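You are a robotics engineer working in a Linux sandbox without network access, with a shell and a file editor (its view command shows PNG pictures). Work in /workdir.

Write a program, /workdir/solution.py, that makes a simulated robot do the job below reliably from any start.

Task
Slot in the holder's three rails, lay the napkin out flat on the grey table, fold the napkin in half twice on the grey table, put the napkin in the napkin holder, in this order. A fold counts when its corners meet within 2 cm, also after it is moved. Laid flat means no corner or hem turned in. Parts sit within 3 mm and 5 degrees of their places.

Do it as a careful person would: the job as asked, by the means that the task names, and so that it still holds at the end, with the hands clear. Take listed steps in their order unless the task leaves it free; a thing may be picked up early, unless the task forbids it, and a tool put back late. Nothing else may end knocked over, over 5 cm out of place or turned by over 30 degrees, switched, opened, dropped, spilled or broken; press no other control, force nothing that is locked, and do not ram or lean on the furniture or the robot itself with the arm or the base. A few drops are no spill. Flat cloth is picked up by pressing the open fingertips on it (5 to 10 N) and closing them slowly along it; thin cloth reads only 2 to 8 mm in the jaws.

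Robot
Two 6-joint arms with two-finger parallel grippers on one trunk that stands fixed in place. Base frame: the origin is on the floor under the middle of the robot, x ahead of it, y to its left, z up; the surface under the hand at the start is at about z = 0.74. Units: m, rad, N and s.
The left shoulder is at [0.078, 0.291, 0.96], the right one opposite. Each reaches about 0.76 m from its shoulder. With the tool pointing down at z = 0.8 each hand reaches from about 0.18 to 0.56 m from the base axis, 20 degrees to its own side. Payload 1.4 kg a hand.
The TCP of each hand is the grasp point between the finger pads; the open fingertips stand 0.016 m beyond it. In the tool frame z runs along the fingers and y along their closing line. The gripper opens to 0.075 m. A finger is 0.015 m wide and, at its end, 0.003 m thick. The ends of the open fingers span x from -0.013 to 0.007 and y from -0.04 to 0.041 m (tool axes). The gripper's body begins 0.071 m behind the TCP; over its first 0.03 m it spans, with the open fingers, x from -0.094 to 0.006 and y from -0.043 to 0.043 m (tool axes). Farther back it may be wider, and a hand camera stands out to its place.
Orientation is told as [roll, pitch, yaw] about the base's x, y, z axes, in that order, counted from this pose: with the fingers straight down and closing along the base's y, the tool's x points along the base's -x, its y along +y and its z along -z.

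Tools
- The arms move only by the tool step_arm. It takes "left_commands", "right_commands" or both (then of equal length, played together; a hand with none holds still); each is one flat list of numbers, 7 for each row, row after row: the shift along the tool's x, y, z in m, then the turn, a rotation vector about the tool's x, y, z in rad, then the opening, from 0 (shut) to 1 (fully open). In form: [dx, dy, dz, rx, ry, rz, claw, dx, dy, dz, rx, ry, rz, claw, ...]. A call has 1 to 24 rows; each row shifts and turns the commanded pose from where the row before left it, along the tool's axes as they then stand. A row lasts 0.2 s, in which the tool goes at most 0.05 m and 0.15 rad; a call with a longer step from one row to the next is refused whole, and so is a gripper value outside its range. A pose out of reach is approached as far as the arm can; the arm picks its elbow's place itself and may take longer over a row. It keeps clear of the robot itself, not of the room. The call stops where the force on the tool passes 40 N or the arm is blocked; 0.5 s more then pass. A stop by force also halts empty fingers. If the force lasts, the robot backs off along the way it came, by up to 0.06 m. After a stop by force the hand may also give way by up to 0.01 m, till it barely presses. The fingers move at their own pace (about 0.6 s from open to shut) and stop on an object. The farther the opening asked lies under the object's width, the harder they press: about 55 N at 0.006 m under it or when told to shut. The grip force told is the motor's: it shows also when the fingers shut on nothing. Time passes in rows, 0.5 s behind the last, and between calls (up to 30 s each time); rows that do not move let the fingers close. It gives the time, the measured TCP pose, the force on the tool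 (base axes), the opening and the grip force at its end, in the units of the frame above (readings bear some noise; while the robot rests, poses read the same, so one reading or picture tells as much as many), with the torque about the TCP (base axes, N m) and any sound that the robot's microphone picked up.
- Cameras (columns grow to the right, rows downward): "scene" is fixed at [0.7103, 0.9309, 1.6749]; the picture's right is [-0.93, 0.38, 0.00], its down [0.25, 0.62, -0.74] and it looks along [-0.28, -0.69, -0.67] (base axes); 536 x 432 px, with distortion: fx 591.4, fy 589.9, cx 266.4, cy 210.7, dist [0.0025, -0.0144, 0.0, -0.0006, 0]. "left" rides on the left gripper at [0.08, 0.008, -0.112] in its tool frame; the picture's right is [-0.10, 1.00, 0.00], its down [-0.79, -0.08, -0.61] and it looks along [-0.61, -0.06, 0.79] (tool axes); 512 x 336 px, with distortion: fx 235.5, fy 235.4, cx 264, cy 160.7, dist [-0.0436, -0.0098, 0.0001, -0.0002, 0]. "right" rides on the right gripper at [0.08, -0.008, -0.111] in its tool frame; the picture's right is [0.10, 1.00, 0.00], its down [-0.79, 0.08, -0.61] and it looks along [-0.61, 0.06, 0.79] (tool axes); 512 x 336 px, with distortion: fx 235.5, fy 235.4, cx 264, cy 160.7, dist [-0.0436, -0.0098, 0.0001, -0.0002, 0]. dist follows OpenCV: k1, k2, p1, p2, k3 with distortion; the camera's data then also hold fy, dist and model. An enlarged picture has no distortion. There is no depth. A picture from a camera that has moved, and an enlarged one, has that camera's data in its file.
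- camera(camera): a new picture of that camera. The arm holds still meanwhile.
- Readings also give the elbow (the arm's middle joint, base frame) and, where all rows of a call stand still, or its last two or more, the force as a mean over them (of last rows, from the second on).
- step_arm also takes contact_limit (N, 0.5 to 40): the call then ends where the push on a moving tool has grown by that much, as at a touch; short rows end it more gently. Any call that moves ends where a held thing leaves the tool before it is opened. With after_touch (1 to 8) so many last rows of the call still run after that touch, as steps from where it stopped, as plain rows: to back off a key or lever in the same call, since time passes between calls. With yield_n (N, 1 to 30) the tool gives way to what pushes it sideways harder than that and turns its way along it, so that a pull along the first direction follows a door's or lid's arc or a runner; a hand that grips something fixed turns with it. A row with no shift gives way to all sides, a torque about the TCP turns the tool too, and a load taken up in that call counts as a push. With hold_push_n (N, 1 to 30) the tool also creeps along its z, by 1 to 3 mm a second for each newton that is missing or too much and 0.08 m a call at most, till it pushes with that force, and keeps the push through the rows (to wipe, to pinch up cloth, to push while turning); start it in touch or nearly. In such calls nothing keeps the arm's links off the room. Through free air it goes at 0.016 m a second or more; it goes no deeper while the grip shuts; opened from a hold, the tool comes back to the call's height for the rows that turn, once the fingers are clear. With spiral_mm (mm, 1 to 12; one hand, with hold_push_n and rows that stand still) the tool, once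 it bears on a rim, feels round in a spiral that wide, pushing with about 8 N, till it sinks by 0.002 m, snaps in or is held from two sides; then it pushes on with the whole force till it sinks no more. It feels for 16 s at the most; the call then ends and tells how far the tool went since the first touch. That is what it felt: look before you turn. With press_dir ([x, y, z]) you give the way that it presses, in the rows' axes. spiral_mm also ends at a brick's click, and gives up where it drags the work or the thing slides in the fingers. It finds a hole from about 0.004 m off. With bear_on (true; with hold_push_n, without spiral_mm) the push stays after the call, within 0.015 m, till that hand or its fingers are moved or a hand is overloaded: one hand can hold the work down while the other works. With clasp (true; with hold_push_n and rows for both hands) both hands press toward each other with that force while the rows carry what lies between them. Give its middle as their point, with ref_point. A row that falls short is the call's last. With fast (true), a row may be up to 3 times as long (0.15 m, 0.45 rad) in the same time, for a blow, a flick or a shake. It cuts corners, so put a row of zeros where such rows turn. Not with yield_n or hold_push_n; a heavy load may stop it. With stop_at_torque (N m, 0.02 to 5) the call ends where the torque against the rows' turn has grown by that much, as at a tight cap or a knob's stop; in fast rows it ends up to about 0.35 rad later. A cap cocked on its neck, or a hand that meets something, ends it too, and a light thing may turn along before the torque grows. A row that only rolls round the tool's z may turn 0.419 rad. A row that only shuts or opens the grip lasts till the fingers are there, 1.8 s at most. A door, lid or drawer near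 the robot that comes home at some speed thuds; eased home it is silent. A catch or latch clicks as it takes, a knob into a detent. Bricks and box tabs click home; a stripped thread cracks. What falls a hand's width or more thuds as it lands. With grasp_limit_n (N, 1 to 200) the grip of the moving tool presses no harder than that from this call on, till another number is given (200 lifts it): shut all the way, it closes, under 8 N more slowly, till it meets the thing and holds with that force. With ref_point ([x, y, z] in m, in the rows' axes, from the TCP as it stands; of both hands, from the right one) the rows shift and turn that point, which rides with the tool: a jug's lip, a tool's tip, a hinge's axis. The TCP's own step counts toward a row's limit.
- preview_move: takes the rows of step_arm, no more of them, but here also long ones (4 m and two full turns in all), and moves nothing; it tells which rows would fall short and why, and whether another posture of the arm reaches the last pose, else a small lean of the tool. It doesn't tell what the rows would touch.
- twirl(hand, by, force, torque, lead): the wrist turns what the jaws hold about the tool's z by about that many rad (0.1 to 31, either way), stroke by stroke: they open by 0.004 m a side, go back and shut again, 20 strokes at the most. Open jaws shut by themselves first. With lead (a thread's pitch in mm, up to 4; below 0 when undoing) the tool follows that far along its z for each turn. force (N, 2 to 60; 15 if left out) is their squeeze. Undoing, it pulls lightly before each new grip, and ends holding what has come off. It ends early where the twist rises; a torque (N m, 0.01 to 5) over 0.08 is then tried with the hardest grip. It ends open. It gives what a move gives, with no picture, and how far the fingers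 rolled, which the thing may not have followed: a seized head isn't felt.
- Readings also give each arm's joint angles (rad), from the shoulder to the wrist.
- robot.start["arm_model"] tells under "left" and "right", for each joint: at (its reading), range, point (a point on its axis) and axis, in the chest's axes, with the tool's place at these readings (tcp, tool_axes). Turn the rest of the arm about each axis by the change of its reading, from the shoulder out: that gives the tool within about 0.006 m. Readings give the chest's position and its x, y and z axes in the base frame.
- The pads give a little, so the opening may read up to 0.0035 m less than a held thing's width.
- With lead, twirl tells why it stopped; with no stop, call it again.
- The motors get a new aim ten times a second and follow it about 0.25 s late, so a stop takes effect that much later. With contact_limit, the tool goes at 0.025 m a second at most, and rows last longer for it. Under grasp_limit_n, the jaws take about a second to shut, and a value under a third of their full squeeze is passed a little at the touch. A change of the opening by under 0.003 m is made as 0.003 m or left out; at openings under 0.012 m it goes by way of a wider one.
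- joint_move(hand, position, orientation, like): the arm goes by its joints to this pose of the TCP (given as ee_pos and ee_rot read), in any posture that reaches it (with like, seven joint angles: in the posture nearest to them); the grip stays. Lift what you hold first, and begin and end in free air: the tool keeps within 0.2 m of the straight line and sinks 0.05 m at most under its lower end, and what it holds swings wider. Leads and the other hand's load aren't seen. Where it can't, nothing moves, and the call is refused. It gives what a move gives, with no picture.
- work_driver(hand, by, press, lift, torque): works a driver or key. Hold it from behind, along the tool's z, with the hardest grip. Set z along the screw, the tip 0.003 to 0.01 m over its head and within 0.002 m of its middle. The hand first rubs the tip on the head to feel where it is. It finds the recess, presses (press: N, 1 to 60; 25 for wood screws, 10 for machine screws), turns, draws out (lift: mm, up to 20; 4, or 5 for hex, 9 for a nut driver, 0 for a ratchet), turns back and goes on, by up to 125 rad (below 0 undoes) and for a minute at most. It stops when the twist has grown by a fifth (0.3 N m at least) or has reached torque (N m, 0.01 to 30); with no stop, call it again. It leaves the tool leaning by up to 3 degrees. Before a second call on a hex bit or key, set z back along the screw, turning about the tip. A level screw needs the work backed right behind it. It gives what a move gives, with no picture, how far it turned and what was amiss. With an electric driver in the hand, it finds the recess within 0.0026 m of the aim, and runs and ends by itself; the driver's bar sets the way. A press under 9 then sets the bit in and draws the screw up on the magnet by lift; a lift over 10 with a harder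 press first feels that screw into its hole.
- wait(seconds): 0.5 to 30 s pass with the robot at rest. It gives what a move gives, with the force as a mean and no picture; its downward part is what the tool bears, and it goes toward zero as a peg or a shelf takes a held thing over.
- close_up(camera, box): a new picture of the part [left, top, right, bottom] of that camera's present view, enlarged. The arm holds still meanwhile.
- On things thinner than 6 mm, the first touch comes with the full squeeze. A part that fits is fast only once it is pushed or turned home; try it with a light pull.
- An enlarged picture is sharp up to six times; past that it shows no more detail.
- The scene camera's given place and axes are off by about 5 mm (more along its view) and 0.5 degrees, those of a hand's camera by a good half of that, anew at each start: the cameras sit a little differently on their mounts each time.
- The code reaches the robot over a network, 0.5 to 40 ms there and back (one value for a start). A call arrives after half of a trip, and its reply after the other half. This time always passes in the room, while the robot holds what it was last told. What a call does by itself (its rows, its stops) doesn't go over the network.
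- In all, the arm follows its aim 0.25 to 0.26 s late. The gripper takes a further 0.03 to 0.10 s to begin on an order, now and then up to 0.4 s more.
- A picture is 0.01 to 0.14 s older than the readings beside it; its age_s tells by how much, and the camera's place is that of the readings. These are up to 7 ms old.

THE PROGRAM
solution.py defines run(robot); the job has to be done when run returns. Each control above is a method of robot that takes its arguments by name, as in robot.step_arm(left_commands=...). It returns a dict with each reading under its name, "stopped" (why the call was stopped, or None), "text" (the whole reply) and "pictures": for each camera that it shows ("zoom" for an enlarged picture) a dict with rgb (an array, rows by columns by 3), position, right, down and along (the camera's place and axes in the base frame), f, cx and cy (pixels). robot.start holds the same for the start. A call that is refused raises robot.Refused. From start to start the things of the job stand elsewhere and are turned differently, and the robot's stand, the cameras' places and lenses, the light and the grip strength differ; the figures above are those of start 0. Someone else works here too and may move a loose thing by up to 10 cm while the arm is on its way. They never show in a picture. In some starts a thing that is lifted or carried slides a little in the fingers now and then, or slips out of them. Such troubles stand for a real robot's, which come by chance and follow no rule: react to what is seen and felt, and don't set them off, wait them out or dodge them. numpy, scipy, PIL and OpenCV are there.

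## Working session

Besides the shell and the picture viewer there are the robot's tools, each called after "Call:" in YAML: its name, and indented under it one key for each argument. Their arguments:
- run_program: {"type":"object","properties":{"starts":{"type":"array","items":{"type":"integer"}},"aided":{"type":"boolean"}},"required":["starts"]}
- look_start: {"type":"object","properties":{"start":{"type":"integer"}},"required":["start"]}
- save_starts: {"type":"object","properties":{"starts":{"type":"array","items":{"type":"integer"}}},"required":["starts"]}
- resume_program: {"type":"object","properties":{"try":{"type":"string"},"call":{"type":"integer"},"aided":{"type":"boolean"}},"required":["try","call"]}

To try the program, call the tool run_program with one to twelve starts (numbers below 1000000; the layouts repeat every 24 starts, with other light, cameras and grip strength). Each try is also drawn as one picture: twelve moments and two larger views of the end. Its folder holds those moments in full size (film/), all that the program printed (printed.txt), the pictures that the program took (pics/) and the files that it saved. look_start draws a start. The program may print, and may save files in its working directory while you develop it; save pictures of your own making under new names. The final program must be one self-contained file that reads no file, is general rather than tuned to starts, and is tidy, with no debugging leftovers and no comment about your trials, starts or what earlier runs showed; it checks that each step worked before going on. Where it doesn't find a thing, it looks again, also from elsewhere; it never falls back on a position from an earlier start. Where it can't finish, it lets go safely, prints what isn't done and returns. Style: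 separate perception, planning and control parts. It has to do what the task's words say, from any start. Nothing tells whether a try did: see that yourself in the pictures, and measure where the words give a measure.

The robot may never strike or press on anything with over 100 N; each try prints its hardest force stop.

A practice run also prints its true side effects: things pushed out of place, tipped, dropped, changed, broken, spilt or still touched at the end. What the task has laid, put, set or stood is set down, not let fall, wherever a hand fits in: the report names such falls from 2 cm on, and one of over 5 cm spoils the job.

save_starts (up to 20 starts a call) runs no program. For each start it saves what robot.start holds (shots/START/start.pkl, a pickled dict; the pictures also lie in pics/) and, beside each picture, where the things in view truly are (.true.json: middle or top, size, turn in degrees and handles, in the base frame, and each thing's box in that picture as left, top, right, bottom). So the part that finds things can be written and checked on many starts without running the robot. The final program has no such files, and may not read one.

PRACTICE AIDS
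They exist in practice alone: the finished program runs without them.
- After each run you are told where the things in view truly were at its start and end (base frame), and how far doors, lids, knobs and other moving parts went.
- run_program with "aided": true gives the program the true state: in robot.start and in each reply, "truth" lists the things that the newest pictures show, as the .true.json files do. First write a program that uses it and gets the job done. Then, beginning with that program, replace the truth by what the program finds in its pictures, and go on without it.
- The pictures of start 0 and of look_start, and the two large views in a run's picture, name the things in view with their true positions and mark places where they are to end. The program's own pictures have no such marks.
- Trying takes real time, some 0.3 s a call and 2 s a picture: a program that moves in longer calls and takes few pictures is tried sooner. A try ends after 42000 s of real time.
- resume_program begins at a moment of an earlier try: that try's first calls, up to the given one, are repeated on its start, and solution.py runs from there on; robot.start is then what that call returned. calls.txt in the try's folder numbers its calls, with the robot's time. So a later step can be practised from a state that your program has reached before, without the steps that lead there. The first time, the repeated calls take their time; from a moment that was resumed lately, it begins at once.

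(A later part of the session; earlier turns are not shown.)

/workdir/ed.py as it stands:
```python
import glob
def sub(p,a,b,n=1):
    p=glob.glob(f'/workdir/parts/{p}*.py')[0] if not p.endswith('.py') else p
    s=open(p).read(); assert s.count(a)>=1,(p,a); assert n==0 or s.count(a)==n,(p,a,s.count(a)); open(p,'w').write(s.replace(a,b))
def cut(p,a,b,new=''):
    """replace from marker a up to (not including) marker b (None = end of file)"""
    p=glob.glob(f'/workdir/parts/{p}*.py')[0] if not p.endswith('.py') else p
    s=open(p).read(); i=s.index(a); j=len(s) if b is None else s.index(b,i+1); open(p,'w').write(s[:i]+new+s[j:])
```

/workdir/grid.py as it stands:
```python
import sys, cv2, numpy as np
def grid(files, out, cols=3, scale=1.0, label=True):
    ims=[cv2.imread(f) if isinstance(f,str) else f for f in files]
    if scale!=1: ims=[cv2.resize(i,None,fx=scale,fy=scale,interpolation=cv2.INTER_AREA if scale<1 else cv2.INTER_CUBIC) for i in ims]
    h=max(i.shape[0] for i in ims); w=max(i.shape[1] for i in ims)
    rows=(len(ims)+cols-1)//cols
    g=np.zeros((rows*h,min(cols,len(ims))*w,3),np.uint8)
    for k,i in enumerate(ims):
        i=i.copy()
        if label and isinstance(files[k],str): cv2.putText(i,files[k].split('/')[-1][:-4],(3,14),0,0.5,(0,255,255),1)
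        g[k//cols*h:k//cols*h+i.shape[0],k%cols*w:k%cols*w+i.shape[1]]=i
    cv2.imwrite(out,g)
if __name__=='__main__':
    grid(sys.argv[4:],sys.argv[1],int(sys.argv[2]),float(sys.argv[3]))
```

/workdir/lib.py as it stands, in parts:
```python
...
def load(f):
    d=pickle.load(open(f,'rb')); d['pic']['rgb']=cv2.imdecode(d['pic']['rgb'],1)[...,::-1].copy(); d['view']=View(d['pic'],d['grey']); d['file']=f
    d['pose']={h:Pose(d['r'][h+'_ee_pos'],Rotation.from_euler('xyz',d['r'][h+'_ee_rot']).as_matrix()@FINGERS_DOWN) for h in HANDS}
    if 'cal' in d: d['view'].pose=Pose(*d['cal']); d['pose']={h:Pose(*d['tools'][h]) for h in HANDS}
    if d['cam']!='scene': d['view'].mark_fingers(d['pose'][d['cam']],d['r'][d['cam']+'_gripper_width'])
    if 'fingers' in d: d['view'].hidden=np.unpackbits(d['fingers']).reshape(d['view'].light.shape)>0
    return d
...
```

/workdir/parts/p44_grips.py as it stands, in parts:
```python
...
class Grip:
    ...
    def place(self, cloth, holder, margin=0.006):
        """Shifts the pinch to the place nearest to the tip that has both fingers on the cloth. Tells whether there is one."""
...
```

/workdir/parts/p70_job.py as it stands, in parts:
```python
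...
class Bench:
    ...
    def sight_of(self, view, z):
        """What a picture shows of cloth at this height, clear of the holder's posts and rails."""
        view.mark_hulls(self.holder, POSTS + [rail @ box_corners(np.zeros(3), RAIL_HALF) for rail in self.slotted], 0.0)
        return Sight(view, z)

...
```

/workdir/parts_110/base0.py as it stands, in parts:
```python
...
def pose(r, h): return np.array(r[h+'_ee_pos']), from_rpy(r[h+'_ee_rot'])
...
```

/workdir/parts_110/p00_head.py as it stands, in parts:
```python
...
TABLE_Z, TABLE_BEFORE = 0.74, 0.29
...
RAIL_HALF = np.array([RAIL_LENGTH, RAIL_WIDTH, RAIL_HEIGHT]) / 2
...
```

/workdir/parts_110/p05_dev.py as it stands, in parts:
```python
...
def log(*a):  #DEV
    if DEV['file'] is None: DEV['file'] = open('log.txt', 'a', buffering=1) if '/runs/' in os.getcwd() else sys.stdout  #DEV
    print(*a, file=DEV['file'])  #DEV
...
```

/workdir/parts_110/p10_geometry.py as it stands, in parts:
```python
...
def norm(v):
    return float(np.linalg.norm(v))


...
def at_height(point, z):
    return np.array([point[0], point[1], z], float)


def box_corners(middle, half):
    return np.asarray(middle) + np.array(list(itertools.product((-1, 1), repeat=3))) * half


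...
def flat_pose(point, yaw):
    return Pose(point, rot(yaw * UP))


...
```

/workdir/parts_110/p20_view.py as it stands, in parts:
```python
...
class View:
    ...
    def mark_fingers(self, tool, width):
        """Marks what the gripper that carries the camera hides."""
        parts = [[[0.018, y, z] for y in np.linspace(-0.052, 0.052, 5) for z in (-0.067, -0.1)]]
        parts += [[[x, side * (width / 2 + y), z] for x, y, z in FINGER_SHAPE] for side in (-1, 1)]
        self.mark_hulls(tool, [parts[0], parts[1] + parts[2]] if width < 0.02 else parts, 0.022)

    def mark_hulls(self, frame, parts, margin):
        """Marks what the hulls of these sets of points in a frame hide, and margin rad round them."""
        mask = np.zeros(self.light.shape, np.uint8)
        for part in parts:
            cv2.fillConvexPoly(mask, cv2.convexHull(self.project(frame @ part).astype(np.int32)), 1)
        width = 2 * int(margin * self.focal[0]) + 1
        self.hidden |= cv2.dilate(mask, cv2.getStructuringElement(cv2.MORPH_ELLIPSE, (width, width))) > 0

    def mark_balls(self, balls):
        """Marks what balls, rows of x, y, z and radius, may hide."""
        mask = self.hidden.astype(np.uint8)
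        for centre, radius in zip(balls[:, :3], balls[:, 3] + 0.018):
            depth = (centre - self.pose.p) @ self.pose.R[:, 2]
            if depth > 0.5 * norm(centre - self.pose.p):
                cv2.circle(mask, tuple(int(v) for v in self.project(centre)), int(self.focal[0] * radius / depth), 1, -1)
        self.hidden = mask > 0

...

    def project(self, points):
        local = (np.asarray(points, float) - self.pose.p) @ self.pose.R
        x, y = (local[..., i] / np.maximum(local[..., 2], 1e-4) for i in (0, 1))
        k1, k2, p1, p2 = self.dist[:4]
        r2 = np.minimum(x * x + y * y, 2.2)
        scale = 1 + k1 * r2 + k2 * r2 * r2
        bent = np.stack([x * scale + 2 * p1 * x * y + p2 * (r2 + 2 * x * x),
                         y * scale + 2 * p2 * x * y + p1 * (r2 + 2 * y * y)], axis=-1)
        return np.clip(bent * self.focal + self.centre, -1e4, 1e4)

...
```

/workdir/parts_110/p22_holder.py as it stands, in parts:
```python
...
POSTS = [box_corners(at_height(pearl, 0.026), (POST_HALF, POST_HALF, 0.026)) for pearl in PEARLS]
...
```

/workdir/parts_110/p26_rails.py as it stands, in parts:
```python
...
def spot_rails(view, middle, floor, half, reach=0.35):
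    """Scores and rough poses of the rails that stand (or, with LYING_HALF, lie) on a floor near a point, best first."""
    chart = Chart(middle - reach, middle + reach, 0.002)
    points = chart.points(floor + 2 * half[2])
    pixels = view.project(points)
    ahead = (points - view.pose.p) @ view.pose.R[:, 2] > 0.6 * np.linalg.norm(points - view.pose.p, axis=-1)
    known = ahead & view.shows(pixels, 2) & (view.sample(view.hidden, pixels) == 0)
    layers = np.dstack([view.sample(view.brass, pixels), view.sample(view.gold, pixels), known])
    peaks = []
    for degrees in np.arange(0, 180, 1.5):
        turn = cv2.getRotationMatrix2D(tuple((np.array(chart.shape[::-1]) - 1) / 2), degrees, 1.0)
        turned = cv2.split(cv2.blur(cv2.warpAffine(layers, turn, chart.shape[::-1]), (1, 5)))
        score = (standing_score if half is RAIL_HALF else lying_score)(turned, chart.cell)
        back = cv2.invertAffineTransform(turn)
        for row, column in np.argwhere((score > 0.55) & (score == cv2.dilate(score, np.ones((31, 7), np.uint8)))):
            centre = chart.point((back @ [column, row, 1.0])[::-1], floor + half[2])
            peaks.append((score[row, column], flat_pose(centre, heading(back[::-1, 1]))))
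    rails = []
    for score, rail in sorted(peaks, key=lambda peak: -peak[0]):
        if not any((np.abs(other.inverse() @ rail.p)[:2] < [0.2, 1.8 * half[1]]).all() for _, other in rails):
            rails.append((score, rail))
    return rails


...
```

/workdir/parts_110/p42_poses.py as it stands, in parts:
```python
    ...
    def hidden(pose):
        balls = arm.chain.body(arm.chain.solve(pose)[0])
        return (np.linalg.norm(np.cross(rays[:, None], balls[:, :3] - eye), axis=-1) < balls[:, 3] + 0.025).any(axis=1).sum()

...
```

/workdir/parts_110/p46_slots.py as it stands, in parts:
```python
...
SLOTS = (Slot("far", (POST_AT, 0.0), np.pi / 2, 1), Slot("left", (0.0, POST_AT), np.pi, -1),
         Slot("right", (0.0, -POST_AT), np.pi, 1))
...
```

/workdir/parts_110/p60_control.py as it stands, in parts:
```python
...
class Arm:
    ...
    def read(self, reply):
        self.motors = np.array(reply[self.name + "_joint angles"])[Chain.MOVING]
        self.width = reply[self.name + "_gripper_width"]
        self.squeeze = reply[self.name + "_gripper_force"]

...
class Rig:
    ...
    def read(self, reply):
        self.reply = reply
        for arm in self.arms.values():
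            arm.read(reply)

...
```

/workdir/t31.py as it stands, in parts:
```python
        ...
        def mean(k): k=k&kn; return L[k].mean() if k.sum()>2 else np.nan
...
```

```bash
cd /workdir && cat parts/p46* parts/p76*; cat expc.py; cat lib.py; cat sv.py
```

```text
# =============================================================================
# Planning: taking rails and slotting them in
# =============================================================================

SEATED_Z = BASE_TOP + RAIL_HEIGHT / 2
RAIL_GRIP = tip_pose([0.063, 0.0, 0.0], np.diag([1.0, -1.0, -1.0]))
LYING_GRIPS = [tip_pose([-0.02, 0.0, -0.003], rot([0.0, lean, 0.0]) @ RAIL_GRIP.R) for lean in (0.0, 0.25, 0.5)]


class Slot:
    """A rail's place in the holder. The hand holds the rail near its +x end and likes to tip its top toward side * y."""

    def __init__(self, name, point, yaw, side):
        self.name, self.place, self.side = name, flat_pose([*point, SEATED_Z], yaw), side
        self.pearl = self.place @ [POST_AT, 0.0, PEARL_Z - SEATED_Z]

    def rail_at(self, roll, pitch, along, across, height, sweep=0.0):
        """A tilted rail, in the holder's axes. Its lowest corner lies so far from the slot's end, middle and mouth.

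        sweep swings its other end across by that much more."""
        side = np.sign(roll)
        axes = rot(-side * sweep / RAIL_LENGTH * UP) @ rot([0.0, pitch, 0.0]) @ rot([-roll, 0.0, 0.0])
        corner = np.array([RAIL_HALF[0] + along, side * across, CHEEK_TOP - SEATED_Z + height])
        return self.place @ Pose(corner - axes @ (RAIL_HALF * [1, side, -1]), axes)

    def reached(self, arm, holder, hold, roll, height):
        pose = holder @ self.rail_at(roll, 0.0, 0.0, 0.0, height) @ hold
        return arm.chain.reaches(pose.shifted(0.004 * outward(arm, pose.p)))

    def entry_roll(self, arm, holder, hold):
        """How far, and to which side, the rail is tipped so that it finds the slot's mouth and the arm reaches."""
        rolls = [side * roll for roll in np.arange(0.2, 0.56, 0.02) for side in (self.side, -self.side)]
        return next((roll for roll in rolls if self.reached(arm, holder, hold, roll, 0.035)), 0.45 * self.side)


SLOTS = (Slot("far", (POST_AT, 0.0), np.pi / 2, 1), Slot("left", (0.0, POST_AT), np.pi, -1),
         Slot("right", (0.0, -POST_AT), np.pi, 1))


def end_for_end(rail):
    return rail.turned(np.pi * rail.R[:, 2])


def can_work_at(arm, pose, margin=0.014):
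    solved = [arm.chain.solve(backed_off(pose, back)) for back in (0.0, 0.04)]
    return all(reached and arm.chain.off_stand(q) > margin for q, reached in solved)


def rail_grasp(arm, rail, grip):
    """The rail's pose with +x on the camera's side, and the tool's pose in its axes. None if it is out of reach."""
    for margin in (0.014, 0.003):
        options = []
        for turned in (rail, end_for_end(rail)):
            for roll in (0.0, 0.1, -0.1, 0.2, -0.2, 0.3, -0.3, 0.38, -0.38, 0.5, -0.5)[0 if margin > 0.01 else 7:]:
                leaning = grip.turned([roll, 0.0, 0.0], grip @ FINGERTIP)
                if can_work_at(arm, turned @ leaning, margin):
                    options.append((4 * abs(roll) + 0.3 * abs(arm.chain.solve(turned @ leaning)[0][5]), turned, leaning))
                    break
        if options:
            return min(options, key=lambda option: option[0])[1:]
    return None


def shows_bare(views, points):
    """Whether each of these points shows in some view, and none as napkin or gold."""
    seen = np.zeros(len(points), bool)
    for view in views:
        pixels = view.project(points)
        shown = view.shows(pixels, 2) & (view.sample(view.hidden, pixels) == 0)
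        if (view.sample(np.maximum(view.purple, view.gold), pixels)[shown] > 0.2).any():
            return False
        seen |= shown
    return seen.mean() > 0.97


def bare_place(views, holder, others, arms):
    """A rail's pose on a bare patch of the table, off the other rails, where these arms can work. None if there is none."""
    patch = Chart((-0.115, -0.026), (0.115, 0.026), 0.004).points(0.0).reshape(-1, 3)
    points = Chart((max(holder.p[0] - 0.26, 0.26), -0.15), (0.46, 0.3), 0.015).points(TABLE_Z + RAIL_HALF[2]).reshape(-1, 3)
    for point in sorted(points, key=lambda point: norm(point[:2] - [0.32, 0.04])):
        for yaw in (-np.pi / 2, np.pi / 2, np.pi):
            place = flat_pose(point, yaw)
            spread = place @ patch
            if (np.abs(holder.inverse() @ spread)[:, :2].max(axis=1).min() > BASE_HALF and spread[:, 0].min() > holder.p[0] - 0.29
                    and not any((np.abs(other.inverse() @ spread)[:, :2] < [0.11, 0.012]).all(axis=1).any() for other in others)
                    and shows_bare(views, spread)
                    and can_work_at(arms[0], place @ RAIL_GRIP) and all(rail_grasp(arm, place, RAIL_GRIP) for arm in arms[1:])):
                return place
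    return None


def same_rail(one, two):
    """Whether two sightings, perhaps from afar and aslant, may be of one rail."""
    offset = one.inverse() @ two
    return abs(offset.p[0]) < 0.08 and abs(offset.p[1]) < 0.03 and abs(wrap(offset.yaw, np.pi)) < 0.25


# =============================================================================
# The job: the rails
# =============================================================================

class RailFitter:
    """Takes the rails from the table with the left hand and slots them into the holder."""

    ON_TABLE = np.array([0.015, 0.01, 0.002, 0.005, 0.005, 0.05])
    IN_HAND = np.array([0.008, 0.002, 0.001, 0.003, 0.005, 0.005])
    HOLDER_NEAR = np.array([0.008, 0.008, 0.002, 0.008, 0.008, 0.015])
    PITCH = 0.14

    def __init__(self, bench):
        self.bench, self.rig, self.arm = bench, bench.rig, bench.rig.left
        self.views, self.others = [], []

    def fit_all(self):
        for _ in range(14):
            empty = self.inspect()
            if not empty:
                return
            rail, half = self.find_loose()
            self.others = [other for other in self.others if not same_rail(rail, other)]
            if half is LYING_HALF:
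                self.stand_up(rail)
            elif self.pick(rail, RAIL_GRIP, RAIL_HALF):
                if self.on_holder(rail):
                    self.set_down(self.arm)
                else:
                    self.insert(empty[0])
        raise Halt("the rails are not all slotted in")

    def on_holder(self, rail):
        return np.abs(self.bench.holder.inverse() @ rail.p)[:2].max() < BASE_HALF + 0.008

    def inspect(self):
        """Looks at the holder. Gives the slots that hold no rail."""
        DEV['tag'] = 'inspect'  #DEV
        sights, votes = [], np.zeros(len(SLOTS), int)
        for yaw in (-1.45, 0.0, -0.75):
            if len(sights) < 2 or 1 in votes:
                sights.append(self.bench.look_at_holder(self.arm, yaw))
                votes += [is_seated(sights[-1][0], sights[-1][1] @ slot.place) for slot in SLOTS]
        self.views = [view for view, _ in sights]
        self.bench.slotted = [slot.place for slot, count in zip(SLOTS, votes) if count >= 2]
        log('INSPECT', *[(np.array([rail_offsets(view, seen @ slot.place) for slot in SLOTS]) * 1000).round(1).tolist() for view, seen in sights], 'seated', len(self.bench.slotted), 'TRUE', rails_truth())  #DEV
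        return [slot for slot in SLOTS if slot.place not in self.bench.slotted]

    def rails_in(self, view, half, on_holder):
        """Scores and poses of the rails that show on the holder or on the table, other than those that are slotted in."""
        holder = self.bench.holder
        floor = TABLE_Z + on_holder * (BASE_TOP + 0.005 * (half is RAIL_HALF))
        return [(score, rail) for score, rail in spot_rails(view, holder.p - [0.1, 0.0, 0.0], floor, half)
                if self.on_holder(rail) == on_holder
                and not any(hidden_by(holder @ place, RAIL_HALF + 0.012, view.pose.p, rail.p[None] + half * UP)[0]
                            for place in self.bench.slotted)
                and (half is LYING_HALF or fit_rail(view, rail, self.ON_TABLE) is not None)]

    def find_loose(self):
        """The rail to take next, and its half sizes as it stands or lies. Those that are astray come first."""
        bench, arm = self.bench, self.arm
        strays, doubted = [rail for view in self.views for _, rail in self.rails_in(view, RAIL_HALF, True)], []
        for shift in ((-0.2, 0.06, 0.0), (-0.2, -0.1, 0.0), (-0.1, -0.22, 0.0), (0.02, -0.1, 0.0), (-0.12, 0.18, 0.0)):
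            DEV['tag'] = 'rails'  #DEV
            pose = view_pose(arm, bench.holder.p + shift, -np.pi / 2, 0.33, 0.45)
            if pose is None:
                continue
            bench.travel({arm: pose}, JAW_TRAVEL)
            self.views.append(self.rig.look(arm.name))
            self.others = [rail for _, rail in self.rails_in(self.views[-1], RAIL_HALF, False)]
            log('RAILS', [(r.p[:2].round(3).tolist(), round(np.degrees(r.yaw))) for r in self.others], 'strays', len(strays))  #DEV
            lying = []
            if len(self.others) + len(bench.slotted) < len(SLOTS):
                lying = sorted((sighting for view in self.views for on_holder in (True, False)
                                for sighting in self.rails_in(view, LYING_HALF, on_holder)), key=lambda sighting: -sighting[0])
                log('LYING', [(r.p[:2].round(3).tolist(), round(np.degrees(r.yaw)), round(float(s), 2)) for s, r in lying])  #DEV
            for rail in strays + [rail for _, rail in lying[:4]] + sorted(self.others, key=lambda rail: -rail.p[0]):
                if not any(same_rail(rail, other) for other in doubted):
                    found = self.examine(rail)
                    if found is not None:
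                        return found
                    doubted.append(rail)
        raise Halt("a rail was not found")

    def examine(self, rail):
        """Looks down along a rail that was spotted. Gives its pose and half sizes, or None if there is none to take."""
        arm = self.arm
        DEV['tag'] = 'examine'  #DEV
        yaws = sorted((wrap(rail.yaw), wrap(rail.yaw + np.pi)), key=lambda yaw: abs(yaw + 0.3))
        poses = (view_pose(arm, np.maximum(rail.p, [NEAREST_X + 0.01, -1, 0]), yaw, 0.3, 0.35) for yaw in yaws)
        pose = next((pose for pose in poses if pose is not None), None)
        if pose is None:
            return None
        self.bench.travel({arm: pose}, JAW_TRAVEL)
        self.views.append(self.rig.look(arm.name))
        found = [(score, seen, half) for half in (RAIL_HALF, LYING_HALF) for on_holder in (True, False)
                 for score, seen in self.rails_in(self.views[-1], half, on_holder) if same_rail(rail, seen) and score > 0.62]
        log('  EXAMINE', rail.p[:2].round(3), [(r.p[:2].round(3).tolist(), round(np.degrees(r.yaw)), round(float(s), 2), 'lying' * (h is LYING_HALF)) for s, r, h in found])  #DEV
        return max(found, key=lambda sighting: sighting[0] - 10 * abs(rail.inverse() @ sighting[1].p)[1])[1:] if found else None

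    def grasp(self, arm, rail, grip, half, slack=ON_TABLE):
        """Hovers over the rail, aims by sight if it stands, and shuts the jaws on it. Tells whether they hold it."""
        rig = self.rig
        self.bench.travel({arm: backed_off(rail @ grip, 0.08)}, 3 * half[1] + 0.01)
        for back in (0.025, 0.0):
            DEV['tag'] = 'aim'  #DEV
            if half is RAIL_HALF:
                seen = fit_rail(rig.look(arm.name), rail, slack, half, (14, 6, 3))
                if seen is None: log('  aim: none', DEBUG.get('rail', [0] * 3)[2])  #DEV
                if seen is None and back > 0:
                    return False
                local = rail.inverse() @ (seen or rail)
                log('  aim', (local.p * 1000).round(1), f'{np.degrees(local.yaw):.1f}')  #DEV
                rail = rail @ flat_pose(at_height(local.p, 0.0), local.yaw)
            rig.go(arm, backed_off(rail @ grip, back), speed=0.02, settle=0.002)
        rig.move({arm: Way(opening=0.0)}, {arm: Way()})
        return arm.width > 1.2 * half[1]

    def pick(self, rail, grip, half):
        """Takes the rail and lifts it over the holder's posts. Tells whether the hand holds it."""
        arm = self.arm
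        plan = rail_grasp(arm, rail, grip)
        if plan is None or not self.grasp(arm, *plan, half):
            return False
        self.rig.move({arm: Way(arm.goal.shifted(0.015 * UP))}, {arm: Way(arm.goal.shifted(0.062 * UP))}, speed=0.02)
        if arm.width < 1.2 * half[1]: log('  LOST', arm.width)  #DEV
        return arm.width > 1.2 * half[1]

    def set_down(self, arm):
        """Stands the rail that the arm holds on a bare patch of the table."""
        rig = self.rig
        place = bare_place(self.views, self.bench.holder, self.others, [arm, self.arm])
        if place is None:
            raise Halt("there is no room to stand a rail on the table")
        log('SET DOWN', place.p, place.yaw)  #DEV
        self.bench.travel({arm: backed_off(place @ RAIL_GRIP, 0.07)})
        rig.move({arm: Way(backed_off(place @ RAIL_GRIP, 0.02))}, {arm: Way(backed_off(place @ RAIL_GRIP, -0.004), push=-2 * UP)},
                 speed=0.01, free=False)
        self.release(arm)

    def release(self, arm, opening=0.021, nudge=None):
        """Opens the jaws and draws them off. On the way, a fingertip tips a leaning rail upright along nudge."""
        arm.stay()
        self.rig.move({arm: Way(opening=opening)}, {arm: Way()}, speed=0.008, free=False)
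        if nudge is not None:
            raised = backed_off(arm.goal, 0.008)
            pushed = raised.turned(0.08 * np.cross(nudge, UP), raised @ FINGERTIP).shifted(0.011 * nudge)
            self.rig.move({arm: Way(raised)}, {arm: Way(pushed)}, {arm: Way()}, speed=0.004, free=False)
        self.rig.move({arm: Way(backed_off(arm.goal, 0.02))}, {arm: Way(backed_off(arm.goal, 0.07))}, speed=0.02)

    def stand_up(self, rail):
        """Takes a rail that lies on its side, and hands it to the right hand, which stands it upright."""
        giver, taker = self.arm, self.rig.right
        grip = next((grip for grip in LYING_GRIPS if rail_grasp(giver, rail, grip)), None)
        if grip is None or not self.pick(rail, grip, LYING_HALF):
            return
        offer = tip_pose([0.42, 0.03, TABLE_Z + 0.09], tool_axes(0.0, (0.0, -np.pi / 4)))
        self.bench.travel({giver: offer @ LYING_GRIPS[0].inverse() @ grip}, settle=0.002)
        held = giver.pose @ grip.inverse()
        held = held.turned(-np.sign(held.R[2, 1]) * np.pi / 2 * held.R[:, 0])
        if giver.width > 0.015 and self.grasp(taker, held, RAIL_GRIP, RAIL_HALF, self.ON_TABLE * [0, 1, 1, 1, 1, 1]):
            self.release(giver, 0.04)
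            self.bench.rest([giver])
            self.set_down(taker)
        elif giver.width > 0.015:
            self.bench.rest([taker])
            self.set_down(giver)
        self.bench.rest([taker])

    def sight(self, slot, hold):
        """From close over the slot: the tool's pose in the held rail's axes, and the holder's pose. None for one not seen."""
        bench, arm = self.bench, self.arm
        view = self.rig.look(arm.name)
        rail = fit_rail(view, arm.pose @ Pose([hold.p[0], *RAIL_GRIP.p[1:]], RAIL_GRIP.R).inverse(), self.IN_HAND)
        rails = [rail or arm.pose @ hold.inverse()] + [bench.holder @ place for place in bench.slotted]
        seen, agree, _ = fit_holder(view, bench.holder, self.HOLDER_NEAR, (7, 4, 2), rails, [slot.pearl])
        log('  hold', 'not seen' if rail is None else (((rail.inverse() @ arm.pose).p - RAIL_GRIP.p) * 1000).round(1), f'w {arm.width} holder', slot.name, f'agree {agree}', (bench.holder.error_to(seen) * 1000).round(1)); rail_truth(rails[0], seen)  #DEV
        return rail and rail.inverse() @ arm.pose, seen if agree >= 20 else None

    def insert(self, slot):
        """Tips the held rail into the slot's mouth, one end after the other, and lets it slide down.

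        Where that goes wrong, it stands the rail on the table again."""
        bench, rig, arm = self.bench, self.rig, self.arm
        hold, holder, sighted = RAIL_GRIP, bench.holder, [False, False]
        roll = slot.entry_roll(arm, holder, hold)
        side = np.sign(roll)

        def way(*where, push=(0.0, 0.0, 0.0)):
            return {arm: Way(holder @ slot.rail_at(*where) @ hold, push=(holder @ slot.place).R @ (np.array(push) * [1, side, 1]))}

        def astray(height):
            rail = (holder @ slot.place).inverse() @ arm.pose @ hold.inverse()
            log('  STATE', slot.name, height, (rail.p * 1000).round(1), np.degrees(rotvec(rail.R)).round(1), rig.reply['left_wrist_force'], arm.width)  #DEV
            return abs(rail.p[1]) + RAIL_HALF[0] * abs(rail.yaw) > 0.009 or rail.p[2] > height

        above = way(roll, self.PITCH, -0.003, 0.0, 0.036, -0.003)
        yaws = [tool_yaw(pose) for pose in (arm.goal, above[arm].pose)]
        if np.ptp(yaws) > 2:
            rig.go(arm, carry_pose((arm.tip + above[arm].pose @ FINGERTIP) / 2 + 0.01 * UP, np.mean(yaws)), speed=0.03)
        rig.move(above, speed=0.03)
        for height in (0.018, 0.016):
            DEV['tag'] = 'over'  #DEV
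            if arm.width < 0.007:
                log('  LOST', arm.width)  #DEV
                return
            seen = self.sight(slot, hold)
            hold, holder, sighted = seen[0] or hold, seen[1] or holder, np.logical_or(sighted, [part is not None for part in seen])
            rig.move(way(roll, self.PITCH, -0.006, 0.0, height, -0.003), speed=0.012, settle=0.0013)
        if all(sighted):
            rig.move(way(roll, self.PITCH, -0.006, 0.0, 0.010, -0.003),
                     way(roll, self.PITCH, 0.001, 0.0, 0.001, -0.003, push=(1, 0, 0)),
                     way(roll, self.PITCH, 0.002, 0.001, -0.004, -0.005, push=(1.5, 0, -1)),
                     way(roll, self.PITCH, 0.003, 0.008, -0.006, -0.014, push=(2, 2, -1)), speed=0.004, free=False)
            rig.move(way(roll, -0.005, 0.004, 0.007, -0.006, -0.011, push=(2, 0.5, -1)), speed=0.004, free=False)
            rig.move(way(roll, -0.015, 0.002, 0.008, -0.007, 0.007, push=(0.5, 1.5, -2)), speed=0.003, free=False)
            DEV['tag'] = 'wedged'  #DEV
            seen = self.sight(slot, hold)
            hold, holder = seen[0] or hold, seen[1] or holder
            upright = slot.reached(arm, holder, hold, 0.04 * side, -0.01)
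            if not astray(0.024):
                if upright:
                    rig.move(way(0.02 * side, -0.01, 0.001, 0.008, -0.008, 0.002, push=(0, 1, -3)),
                             way(0.02 * side, 0.0, 0.0, 0.006, -0.0195, push=(0, 0, -4)), speed=0.005, free=False)
                if not upright or not astray(0.011):
                    self.release(arm, nudge=None if upright else -side * (holder @ slot.place).R[:, 1])
                    bench.slotted.append(slot.place)
                    return
        arm.stay()
        rig.go(arm, arm.goal.shifted(0.05 * UP), speed=0.012)
        self.set_down(arm)
def scoop_axes(psi,th,side): return tool_axes(psi+side*np.pi/2,th*direction(psi))
def low_pose(low,axes,opening):
    up=axes[:,1]*np.sign(axes[2,1]); return tip_pose(low+(opening/2+0.003)*up,axes)
def guarded(f):
    def run(robot):
        try: f(robot)
        except KeyboardInterrupt: log('watchdog')
        except Exception:
            import traceback; log('ERROR',traceback.format_exc())
    return run
import glob
def from_half(robot,run='104',which=0):
    f=sorted(glob.glob(f'/workdir/runs/{run}_start{start_number()}/ck_half_*.pkl'),key=lambda s:int(s.split('_')[-1][:-4]))[which]
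    b,extra=restore(Bench,robot,f); DEV['limit']=700; DEV['judge']=lambda *a:True
    F=Folder(b); place=half_place(b.holder); c=F.crease=object.__new__(CreasePoses); left=b.rig.left
    c.end=place@flat_pose([0.0,-HALF_SIDE/2,0.0],np.pi/2)
    hs=[(c.end@Pose([c.BITE-.003,0,.012],rot([0,-t,0]))).inverse()@left.goal for t in np.arange(-4,12)*.1]
    c.holds={left:min(hs,key=lambda h:abs(h.R[2,1]))}
    return b,F,Sheet(place,HALVED)
def from_quarter(robot,f):
    b,extra=restore(Bench,robot,'/workdir/runs/'+f); DEV['limit']=700; DEV['judge']=lambda *a:True
    return b,Folder(b),Sheet(Pose(*extra['frame']),QUARTERED)
def crease_shot(rig,crease,tag):
    DEV['tag']='w-'+tag; v=rig.look('left'); DEV['tag']='c-'+tag; rig.zoom(rig.left.tip*[1,1,0]+[0,0,TABLE_Z+.01],.05,'left',v); zoom(rig,'z-'+tag,crease@[.03,-.02,.01],.09)
    log('HEM',tag,rig.left.width,(crease.inverse() @ np.array([*corners_true(), rig.left.tip, rig.right.tip]) * 1000).round().astype(int).tolist())
import glob,pickle,json,sys,time,os
src=''.join(open(f).read() for f in sorted(glob.glob('/workdir/parts/p[0-9]*.py')))
exec(compile(src,'all_parts','exec'))
from grid import grid
np.set_printoptions(precision=4, suppress=True, linewidth=170)
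def big(v,s=1): return cv2.resize(v.rgb[...,::-1].copy(),None,fx=s,fy=s,interpolation=cv2.INTER_CUBIC)
def dots(im,P,col,s=1,r=1):
    for p in np.reshape(P,(-1,2)): cv2.circle(im,tuple((((p+.5)*s-.5)*16).astype(int)),int(r*16),col,-1,cv2.LINE_AA,4)
def text(im,t,y=14): cv2.putText(im,t,(3,y),0,0.5,(0,0,0),3); cv2.putText(im,t,(3,y),0,0.5,(0,255,255),1)
def load(f):
    d=pickle.load(open(f,'rb')); d['pic']['rgb']=cv2.imdecode(d['pic']['rgb'],1)[...,::-1].copy(); d['view']=View(d['pic'],d['grey']); d['file']=f
    d['pose']={h:Pose(d['r'][h+'_ee_pos'],Rotation.from_euler('xyz',d['r'][h+'_ee_rot']).as_matrix()@FINGERS_DOWN) for h in HANDS}
    if 'cal' in d: d['view'].pose=Pose(*d['cal']); d['pose']={h:Pose(*d['tools'][h]) for h in HANDS}
    if d['cam']!='scene': d['view'].mark_fingers(d['pose'][d['cam']],d['r'][d['cam']+'_gripper_width'])
    if 'fingers' in d: d['view'].hidden=np.unpackbits(d['fingers']).reshape(d['view'].light.shape)>0
    return d
def recs(run): return [load(f) for f in sorted(glob.glob(f'/workdir/runs/{run}/rec/*.pkl'))]
def shot(k):
    return pickle.load(open(f'/workdir/shots/{k}/start.pkl','rb')), json.load(open(f'/workdir/shots/{k}/pics/000_scene.true.json'))['things']
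# python sv.py run cam tagprefix cols scale [crop l,t,r,b] [slice]
from lib import *
import re
ims=[]; os.system('rm -f view/a.png')
for run in sum([sorted(glob.glob('runs/'+g)) for g in sys.argv[1].split(',')],[]):
  for cam in sys.argv[2].split(','):
    L=[m for m in re.findall(r'  pic (\d+) (\w+) (\S+)',open(run+'/log.txt').read()) if m[1]==cam and any(m[2].startswith(t) for t in sys.argv[3].split(','))]
    for n,c,t in eval('L[%s]'%(sys.argv[7] if len(sys.argv)>7 else ':')):
        d=pickle.load(open(f'{run}/rec/{int(n):03d}.pkl','rb')); im=cv2.imdecode(d['pic']['rgb'],1); sc=float(sys.argv[5])
        if c=='scene': im=cv2.resize(im,(512,412))[38:374]
        if len(sys.argv)>6 and sys.argv[6]!='-': l,t0,r,bm=eval(sys.argv[6]); im=im[t0:bm,l:r]
        im=cv2.resize(im,None,fx=sc,fy=sc,interpolation=cv2.INTER_AREA if sc<1 else cv2.INTER_CUBIC); text(im,f"{run.split('start')[-1]}:{n} {t}"); ims.append(im)
grid(ims,'view/a.png',int(sys.argv[4])); print(len(ims))
```

```bash
cd /workdir && cp -r parts parts_111 && cat > e.py <<'EOF'
from ed import *
sub('p20','''        for part in parts:
            cv2.fillConvexPoly(mask, cv2.convexHull(self.project(frame @ part).astype(np.int32)), 1)
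''','''        for part in parts:
            points = frame @ part
            points = points[self.faces(points, 0.3)]
            if len(points) > 2:
                cv2.fillConvexPoly(mask, cv2.convexHull(self.project(points).astype(np.int32)), 1)
''')
sub('p20','''            depth = (centre - self.pose.p) @ self.pose.R[:, 2]
            if depth > 0.5 * norm(centre - self.pose.p):
                cv2.circle(''','''            if self.faces(centre, 0.5):
                depth = (centre - self.pose.p) @ self.pose.R[:, 2]
                cv2.circle(''')
sub('p20','''    def project(self, points):''','''    def faces(self, points, cosine):
        """Which points lie within a cone round the camera's axis."""
        return (points - self.pose.p) @ self.pose.R[:, 2] > cosine * np.linalg.norm(points - self.pose.p, axis=-1)

    def project(self, points):''')
sub('p30','''        ahead = (points - view.pose.p) @ view.pose.R[:, 2] > 0.6 * np.linalg.norm(points - view.pose.p, axis=-1)
        self.known = ahead & view''','''        self.known = view.faces(points, 0.6) & view''')
sub('p70','''        view.mark_hulls(self.holder, POSTS + [rail @ box_corners(np.zeros(3), RAIL_HALF) for rail in self.slotted], 0.0)
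''','''        rail = np.vstack([box_corners(np.zeros(3), RAIL_HALF * [part, 1, 1]) for part in (0.2, 0.6, 1.0)])
        view.mark_hulls(self.holder, POSTS + [place @ rail for place in self.slotted], 0.0)
''')
EOF
python e.py; grep -n "POSTS" parts/*.py | head; grep -n "over" runs/111_start147/log.txt | tail -8; cat > t80.py <<'EOF'
from lib import *
import re
for s in (147,150,151,152,145):
    run=f'runs/111_start{s}'
    L=[m for m in re.findall(r'  pic (\d+) (\w+) (\S+)',open(run+'/log.txt').read()) if m[2]=='over'][9:]
    ck=pickle.load(open(run+'/ck_rails.pkl','rb'))
    for n,c,t in L[-3:]:
        d=pickle.load(open(f'{run}/rec/{int(n):03d}.pkl','rb')); old=np.unpackbits(d['fingers']).mean()
        d=load(f'{run}/rec/{int(n):03d}.pkl'); v=d['view']; v2=copy.copy(v); v2.hidden=np.zeros_like(v.hidden); v2.mark_fingers(d['pose'][c],d['r'][c+'_gripper_width'])
        H=[t for t in ck['start']['truth'] if t['name']=='napkin holder' and 'centre' in t][0]; H=flat_pose(at_height(H['centre'],TABLE_Z),0)
        rail = np.vstack([box_corners(np.zeros(3), RAIL_HALF * [part, 1, 1]) for part in (0.2, 0.6, 1.0)])
        v.mark_hulls(H,POSTS+[s_.place@rail for s_ in SLOTS],0.)
        print(s,n,c,round(old,3),round(v2.hidden.mean(),3),round(v.hidden.mean(),3))
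EOF
python t80.py
```

```text
parts/p22_holder.py:7:POSTS = [box_corners(at_height(pearl, 0.026), (POST_HALF, POST_HALF, 0.026)) for pearl in PEARLS]
parts/p70_job.py:119:        view.mark_hulls(self.holder, POSTS + [place @ rail for place in self.slotted], 0.0)
1108:  pic 168 left hover
1109:  pic 169 right hover
1175:  pic 174 left hover
1177:  pic 175 right hover
1388:  pic 194 left over
1389:  over left [-4.2 -0.   0. ] 0.014 [333. 330.] [nan nan nan nan]
1402:  pic 197 right over
1403:  over right [-11.1  -9.1   0. ] 0.009 [327. 320.] [ 3. nan nan nan]
147 102 left 0.355 0.338 0.362
147 194 left 0.331 0.33 0.331
147 197 right 0.316 0.316 0.316Traceback (most recent call last):
  File "/workdir/t80.py", line 10, in <module>
    H=[t for t in ck['start']['truth'] if t['name']=='napkin holder' and 'centre' in t][0]; H=flat_pose(at_height(H['centre'],TABLE_Z),0)
      ~~~~~~~~~~~~~~~~~~~~~~~~~~~~~~~~~~~~~~~~~~~~~~~~~~~~~~~~~~~~~~~~~~~~~~~~~~~~~~~~~^^^
IndexError: list index out of range
```

```bash
cd /workdir && cat parts/p40*; grep -n "aim\|TEXT\|EXAMINE\|RAILS\|LYING" runs/111_start154/log.txt | head -50 | cut -c1-260
```

```text
# =============================================================================
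# Planning: what the arms can reach
# =============================================================================

def balls_apart(one, two):
    """The gap between two sets of balls, each with rows of x, y, z and radius."""
    return float((np.linalg.norm(one[:, None, :3] - two[None, :, :3], axis=-1) - one[:, None, 3] - two[None, :, 3]).min())


def off_box(balls, frame, half):
    """How far balls keep from a box, given by the pose of its middle and its half sizes."""
    return float((np.linalg.norm(np.maximum(np.abs(frame.inverse() @ balls[:, :3]) - half, 0), axis=1) - balls[:, 3]).min())


class Chain:
    """One arm's kinematics, from the robot's arm model. Works on the six joints that move."""

    MOVING = [0, 1, 3, 4, 5, 6]
    MARGIN = np.array([0.05, 0.06, 0.05, 0.05, 0.05, 0.08])
    LEAST_BEND = 0.25
    HAND = np.array([[-0.044, 0, -0.125, 0.036], [0.085, 0, -0.122, 0.018], [0.03, 0, -0.122, 0.018],
                     [-0.003, 0, -0.005, 0.022], [-0.012, 0, -0.045, 0.032]]
                    + [[x, y, -0.085, 0.024] for x in (-0.074, -0.016) for y in (-0.026, 0.026)])

    def __init__(self, model, chest):
        self.zero = np.array(model["at"])[self.MOVING]
        self.points = chest @ np.array(model["point"])[self.MOVING]
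        self.axes = np.array([unit(a) for a in np.array(model["axis"])[self.MOVING]]) @ chest.R.T
        self.tool = chest @ Pose(model["tcp"], Rotation.from_matrix(np.array(model["tool_axes"]).T).as_matrix())
        self.low, self.high = (np.array(model["range"])[self.MOVING].T + [self.MARGIN, -self.MARGIN])
        upper, fore = unit(self.points[2] - self.points[1]), unit(self.points[3] - self.points[2])
        self.low[2] = self.zero[2] - np.arccos(upper @ fore) + self.LEAST_BEND
        self.base = self.points[0]

    def frames(self, q):
        """The tool's pose, and each joint's axis and a point on it."""
        R, p, axes, points = np.eye(3), np.zeros(3), [], []
        for axis, point, angle in zip(self.axes, self.points, q - self.zero):
            axes.append(R @ axis)
            points.append(R @ point + p)
            R = R @ rot(axis * angle)
            p = points[-1] - R @ point
        return Pose(p, R) @ self.tool, np.array(axes), np.array(points)

    def forward(self, q):
        return self.frames(q)[0]

    def jacobian(self, q, point=(0.0, 0.0, 0.0)):
        """The tool's pose, and how the joints shift this point of it and turn it."""
        tool, axes, points = self.frames(q)
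        return tool, np.vstack([np.cross(axes, tool @ point - points).T, axes.T])

    def body(self, q):
        """Balls that cover the arm, from the shoulder to the fingers and the camera: rows of x, y, z and radius."""
        tool, axes, joints = self.frames(q)
        links = np.vstack([np.linspace(joints[1], joints[2], 6), np.linspace(joints[2], joints[3], 7)[1:],
                           joints[4] + 0.015 * axes[4], joints[5]])
        return np.vstack([np.c_[links, np.full(len(links), 0.038)], np.c_[tool @ self.HAND[:, :3], self.HAND[:, 3]]])

    def off_stand(self, q):
        """How far the hand keeps from the robot's stand, its shelf and its mast, and from its own upper arm."""
        balls = self.body(q)
        return min(off_box(balls[9:], Pose([0.0, 0.0, STAND_Z]), (STAND_FRONT, 1.0, STAND_HALF)),
                   off_box(balls[9:], Pose(), (0.035, 0.035, 2.0)), balls_apart(balls[:5], balls[14:]) - 0.008)

    def offset_by(self, offsets):
        """This chain for joints that truly stand so much beyond their readings."""
        other = copy.copy(self)
        other.zero = self.zero - offsets
        return other

    def solve(self, pose, q=None):
        """The joint angles for a pose, and whether they reach it. If not, the fingertips' place comes before the axes."""
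        watch()  #DEV
        tip = pose @ FINGERTIP
        if q is None:
            side, out = self.axes[0, 2], heading(pose @ [-0.044, 0, -0.166] - self.base)
            roll = wrap(heading(pose.R[:, 1]) - np.pi / 2 - out)
            q = np.array([side * out, 0.5, 1.6, 0.8, np.pi / 2, -side * roll])
        q = np.clip(q, self.low, self.high)
        aim = pose.R
        for count in range(34):
            tool, slopes = self.jacobian(q, FINGERTIP)
            aim = tool.R if count == 28 else aim
            error = np.r_[tip - tool @ FINGERTIP, rotvec(aim @ tool.R.T)]
            if norm(error) < 1e-4:
                break
            weights = np.r_[[1.0] * 3, [0.1 if count < 4 else 0.03] * 3]
            slopes, pull, free = slopes * weights[:, None], error * weights, np.ones(6, bool)
            for _ in range(3):
                step = np.linalg.solve((slopes * free).T @ (slopes * free) + 5e-5 * np.eye(6), (slopes * free).T @ pull)
                stuck = (q <= self.low) & (step < 0) | (q >= self.high) & (step > 0)
                if not stuck.any():
                    break
                free &= ~stuck
            room = np.where(step > 0, self.high - q, q - self.low) + 1e-4
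            step *= min(1.0, (np.minimum(room + (room < 2e-4), 0.4) / np.maximum(np.abs(step), 1e-9)).min())
            q = np.clip(q + step * (0.5 if 10 < count < 28 else 1.0), self.low, self.high)
        return q, norm(error[:3]) < 1e-3 and norm(rotvec(pose.R @ tool.R.T)) < 4e-3

    def nearest(self, pose):
        """The reachable pose that is nearest to this one."""
        return self.forward(self.solve(pose)[0])

    def reaches(self, pose):
        return self.solve(pose)[1]
68:RAILS [([0.227, 0.16], -87), ([0.269, 0.051], -90), ([0.183, 0.124], -86)] strays 0
71:  EXAMINE [0.269 0.051] [([0.261, 0.038], -87, 0.91, '')]
73:  pic 18 left aim
74:  aim [ 8.1 -2.4  0.7] -1.6
78:  pic 19 left aim
79:  aim [0.3 2.6 0.2] 0.2
120:RAILS [([0.222, 0.16], -88), ([0.183, 0.125], -86)] strays 0
123:  EXAMINE [0.222 0.16 ] [([0.221, 0.15], -86, 0.9, '')]
125:  pic 27 left aim
126:  aim [ 7.5 -2.2  0. ] -1.5
129:  pic 28 left aim
130:  aim [0.9 0.7 0.4] 0.4
168:RAILS [([0.181, 0.124], -86)] strays 0
171:  EXAMINE [0.181 0.124] [([0.181, 0.112], -84, 0.88, '')]
173:  pic 36 left aim
174:  aim [10.6  3.4  0.7] -0.4
179:  pic 37 left aim
180:  aim [ 1.8 -1.9  1.8] 0.2
181:    TEXT left hand out of reach, approached as far as the arm can: row 1 (row 1: the arm would meet the robot's body; short by 0.007 m and 0.0 rad)
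184:    TEXT left hand out of reach, approached as far as the arm can: row 1 (row 1: the arm would meet the robot's body; short by 0.016 m and 0.017 rad)
199:RAILS [] strays 0
200:LYING [([0.166, 0.126], -70, 0.77), ([0.169, 0.125], -72, 0.68), ([0.506, 0.179], -84, 0.65), ([0.123, 0.317], -82, 0.58), ([0.471, 0.233], -27, 0.57)]
203:  EXAMINE [0.166 0.126] [([0.16, 0.119], -70, 0.68, 'lying')]
205:    TEXT left hand out of reach, approached as far as the arm can: row 2 (row 2: the arm would meet the robot's body; short by 0.01 m and 0.0 rad)
208:    TEXT left hand out of reach, approached as far as the arm can: row 1 (row 1: the arm would meet the robot's body; short by 0.015 m and 0.017 rad)
211:    TEXT left hand out of reach, approached as far as the arm can: row 1 (row 1: the arm would meet the robot's body; short by 0.015 m and 0.017 rad)
214:    TEXT left hand out of reach, approached as far as the arm can: row 1 (row 1: the arm would meet the robot's body; short by 0.018 m and 0.017 rad)
229:RAILS [] strays 0
230:LYING [([0.168, 0.126], -70, 0.76), ([0.508, 0.178], -86, 0.66), ([0.169, 0.125], -72, 0.66), ([0.646, 0.531], -87, 0.58), ([0.47, 0.235], -24, 0.57), ([0.125, 0.317], -82, 0.56)]
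233:  EXAMINE [0.168 0.126] [([0.164, 0.121], -74, 0.68, 'lying')]
237:    TEXT left hand out of reach, approached as far as the arm can: row 3 (row 3: the arm would meet the robot's body; short by 0.007 m and 0.0 rad)
240:    TEXT left hand out of reach, approached as far as the arm can: row 1 (row 1: the arm would meet the robot's body; short by 0.007 m and 0.0 rad)
243:    TEXT left hand out of reach, approached as far as the arm can: row 1 (row 1: the arm would meet the robot's body; short by 0.015 m and 0.017 rad)
246:    TEXT left hand out of reach, approached as far as the arm can: row 1 (row 1: the arm would meet the robot's body; short by 0.015 m and 0.017 rad)
261:RAILS [] strays 0
262:LYING [([0.166, 0.127], -72, 0.77), ([0.167, 0.124], -74, 0.68), ([0.506, 0.178], -87, 0.63), ([0.128, 0.32], -86, 0.56), ([0.471, 0.232], -26, 0.56), ([0.461, 0.247], -20, 0.55)]
265:  EXAMINE [0.166 0.127] [([0.16, 0.12], -70, 0.68, 'lying')]
267:    TEXT left hand out of reach, approached as far as the arm can: row 2 (row 2: the arm would meet the robot's body; short by 0.015 m and 0.0 rad)
270:    TEXT left hand out of reach, approached as far as the arm can: row 1 (row 1: the arm would meet the robot's body; short by 0.018 m and 0.017 rad)
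273:    TEXT left hand out of reach, approached as far as the arm can: row 1 (row 1: the arm would meet the robot's body; short by 0.019 m and 0.017 rad)
276:    TEXT left hand out of reach, approached as far as the arm can: row 1 (row 1: the arm would meet the robot's body; short by 0.017 m and 0.017 rad)
291:RAILS [] strays 0
292:LYING [([0.166, 0.126], -74, 0.75), ([0.167, 0.125], -74, 0.68), ([0.507, 0.178], -86, 0.65), ([0.477, 0.221], -34, 0.56), ([0.131, 0.322], -87, 0.56)]
295:  EXAMINE [0.166 0.126] [([0.162, 0.12], -70, 0.69, 'lying')]
297:    TEXT left hand out of reach, approached as far as the arm can: row 3 (row 3: the arm would meet the robot's body; short by 0.011 m and 0.0 rad)
300:    TEXT left hand out of reach, approached as far as the arm can: row 1 (row 1: the arm would meet the robot's body; short by 0.014 m and 0.017 rad)
303:    TEXT left hand out of reach, approached as far as the arm can: row 1 (row 1: the arm would meet the robot's body; short by 0.019 m and 0.017 rad)
306:    TEXT left hand out of reach, approached as far as the arm can: row 1 (row 1: the arm would meet the robot's body; short by 0.019 m and 0.035 rad)
321:RAILS [] strays 0
322:LYING [([0.167, 0.127], -74, 0.79), ([0.167, 0.126], -74, 0.67), ([0.506, 0.178], -87, 0.66), ([0.469, 0.234], -24, 0.58), ([0.132, 0.32], -88, 0.57), ([0.65, 0.532], -87, 0.56)]
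```

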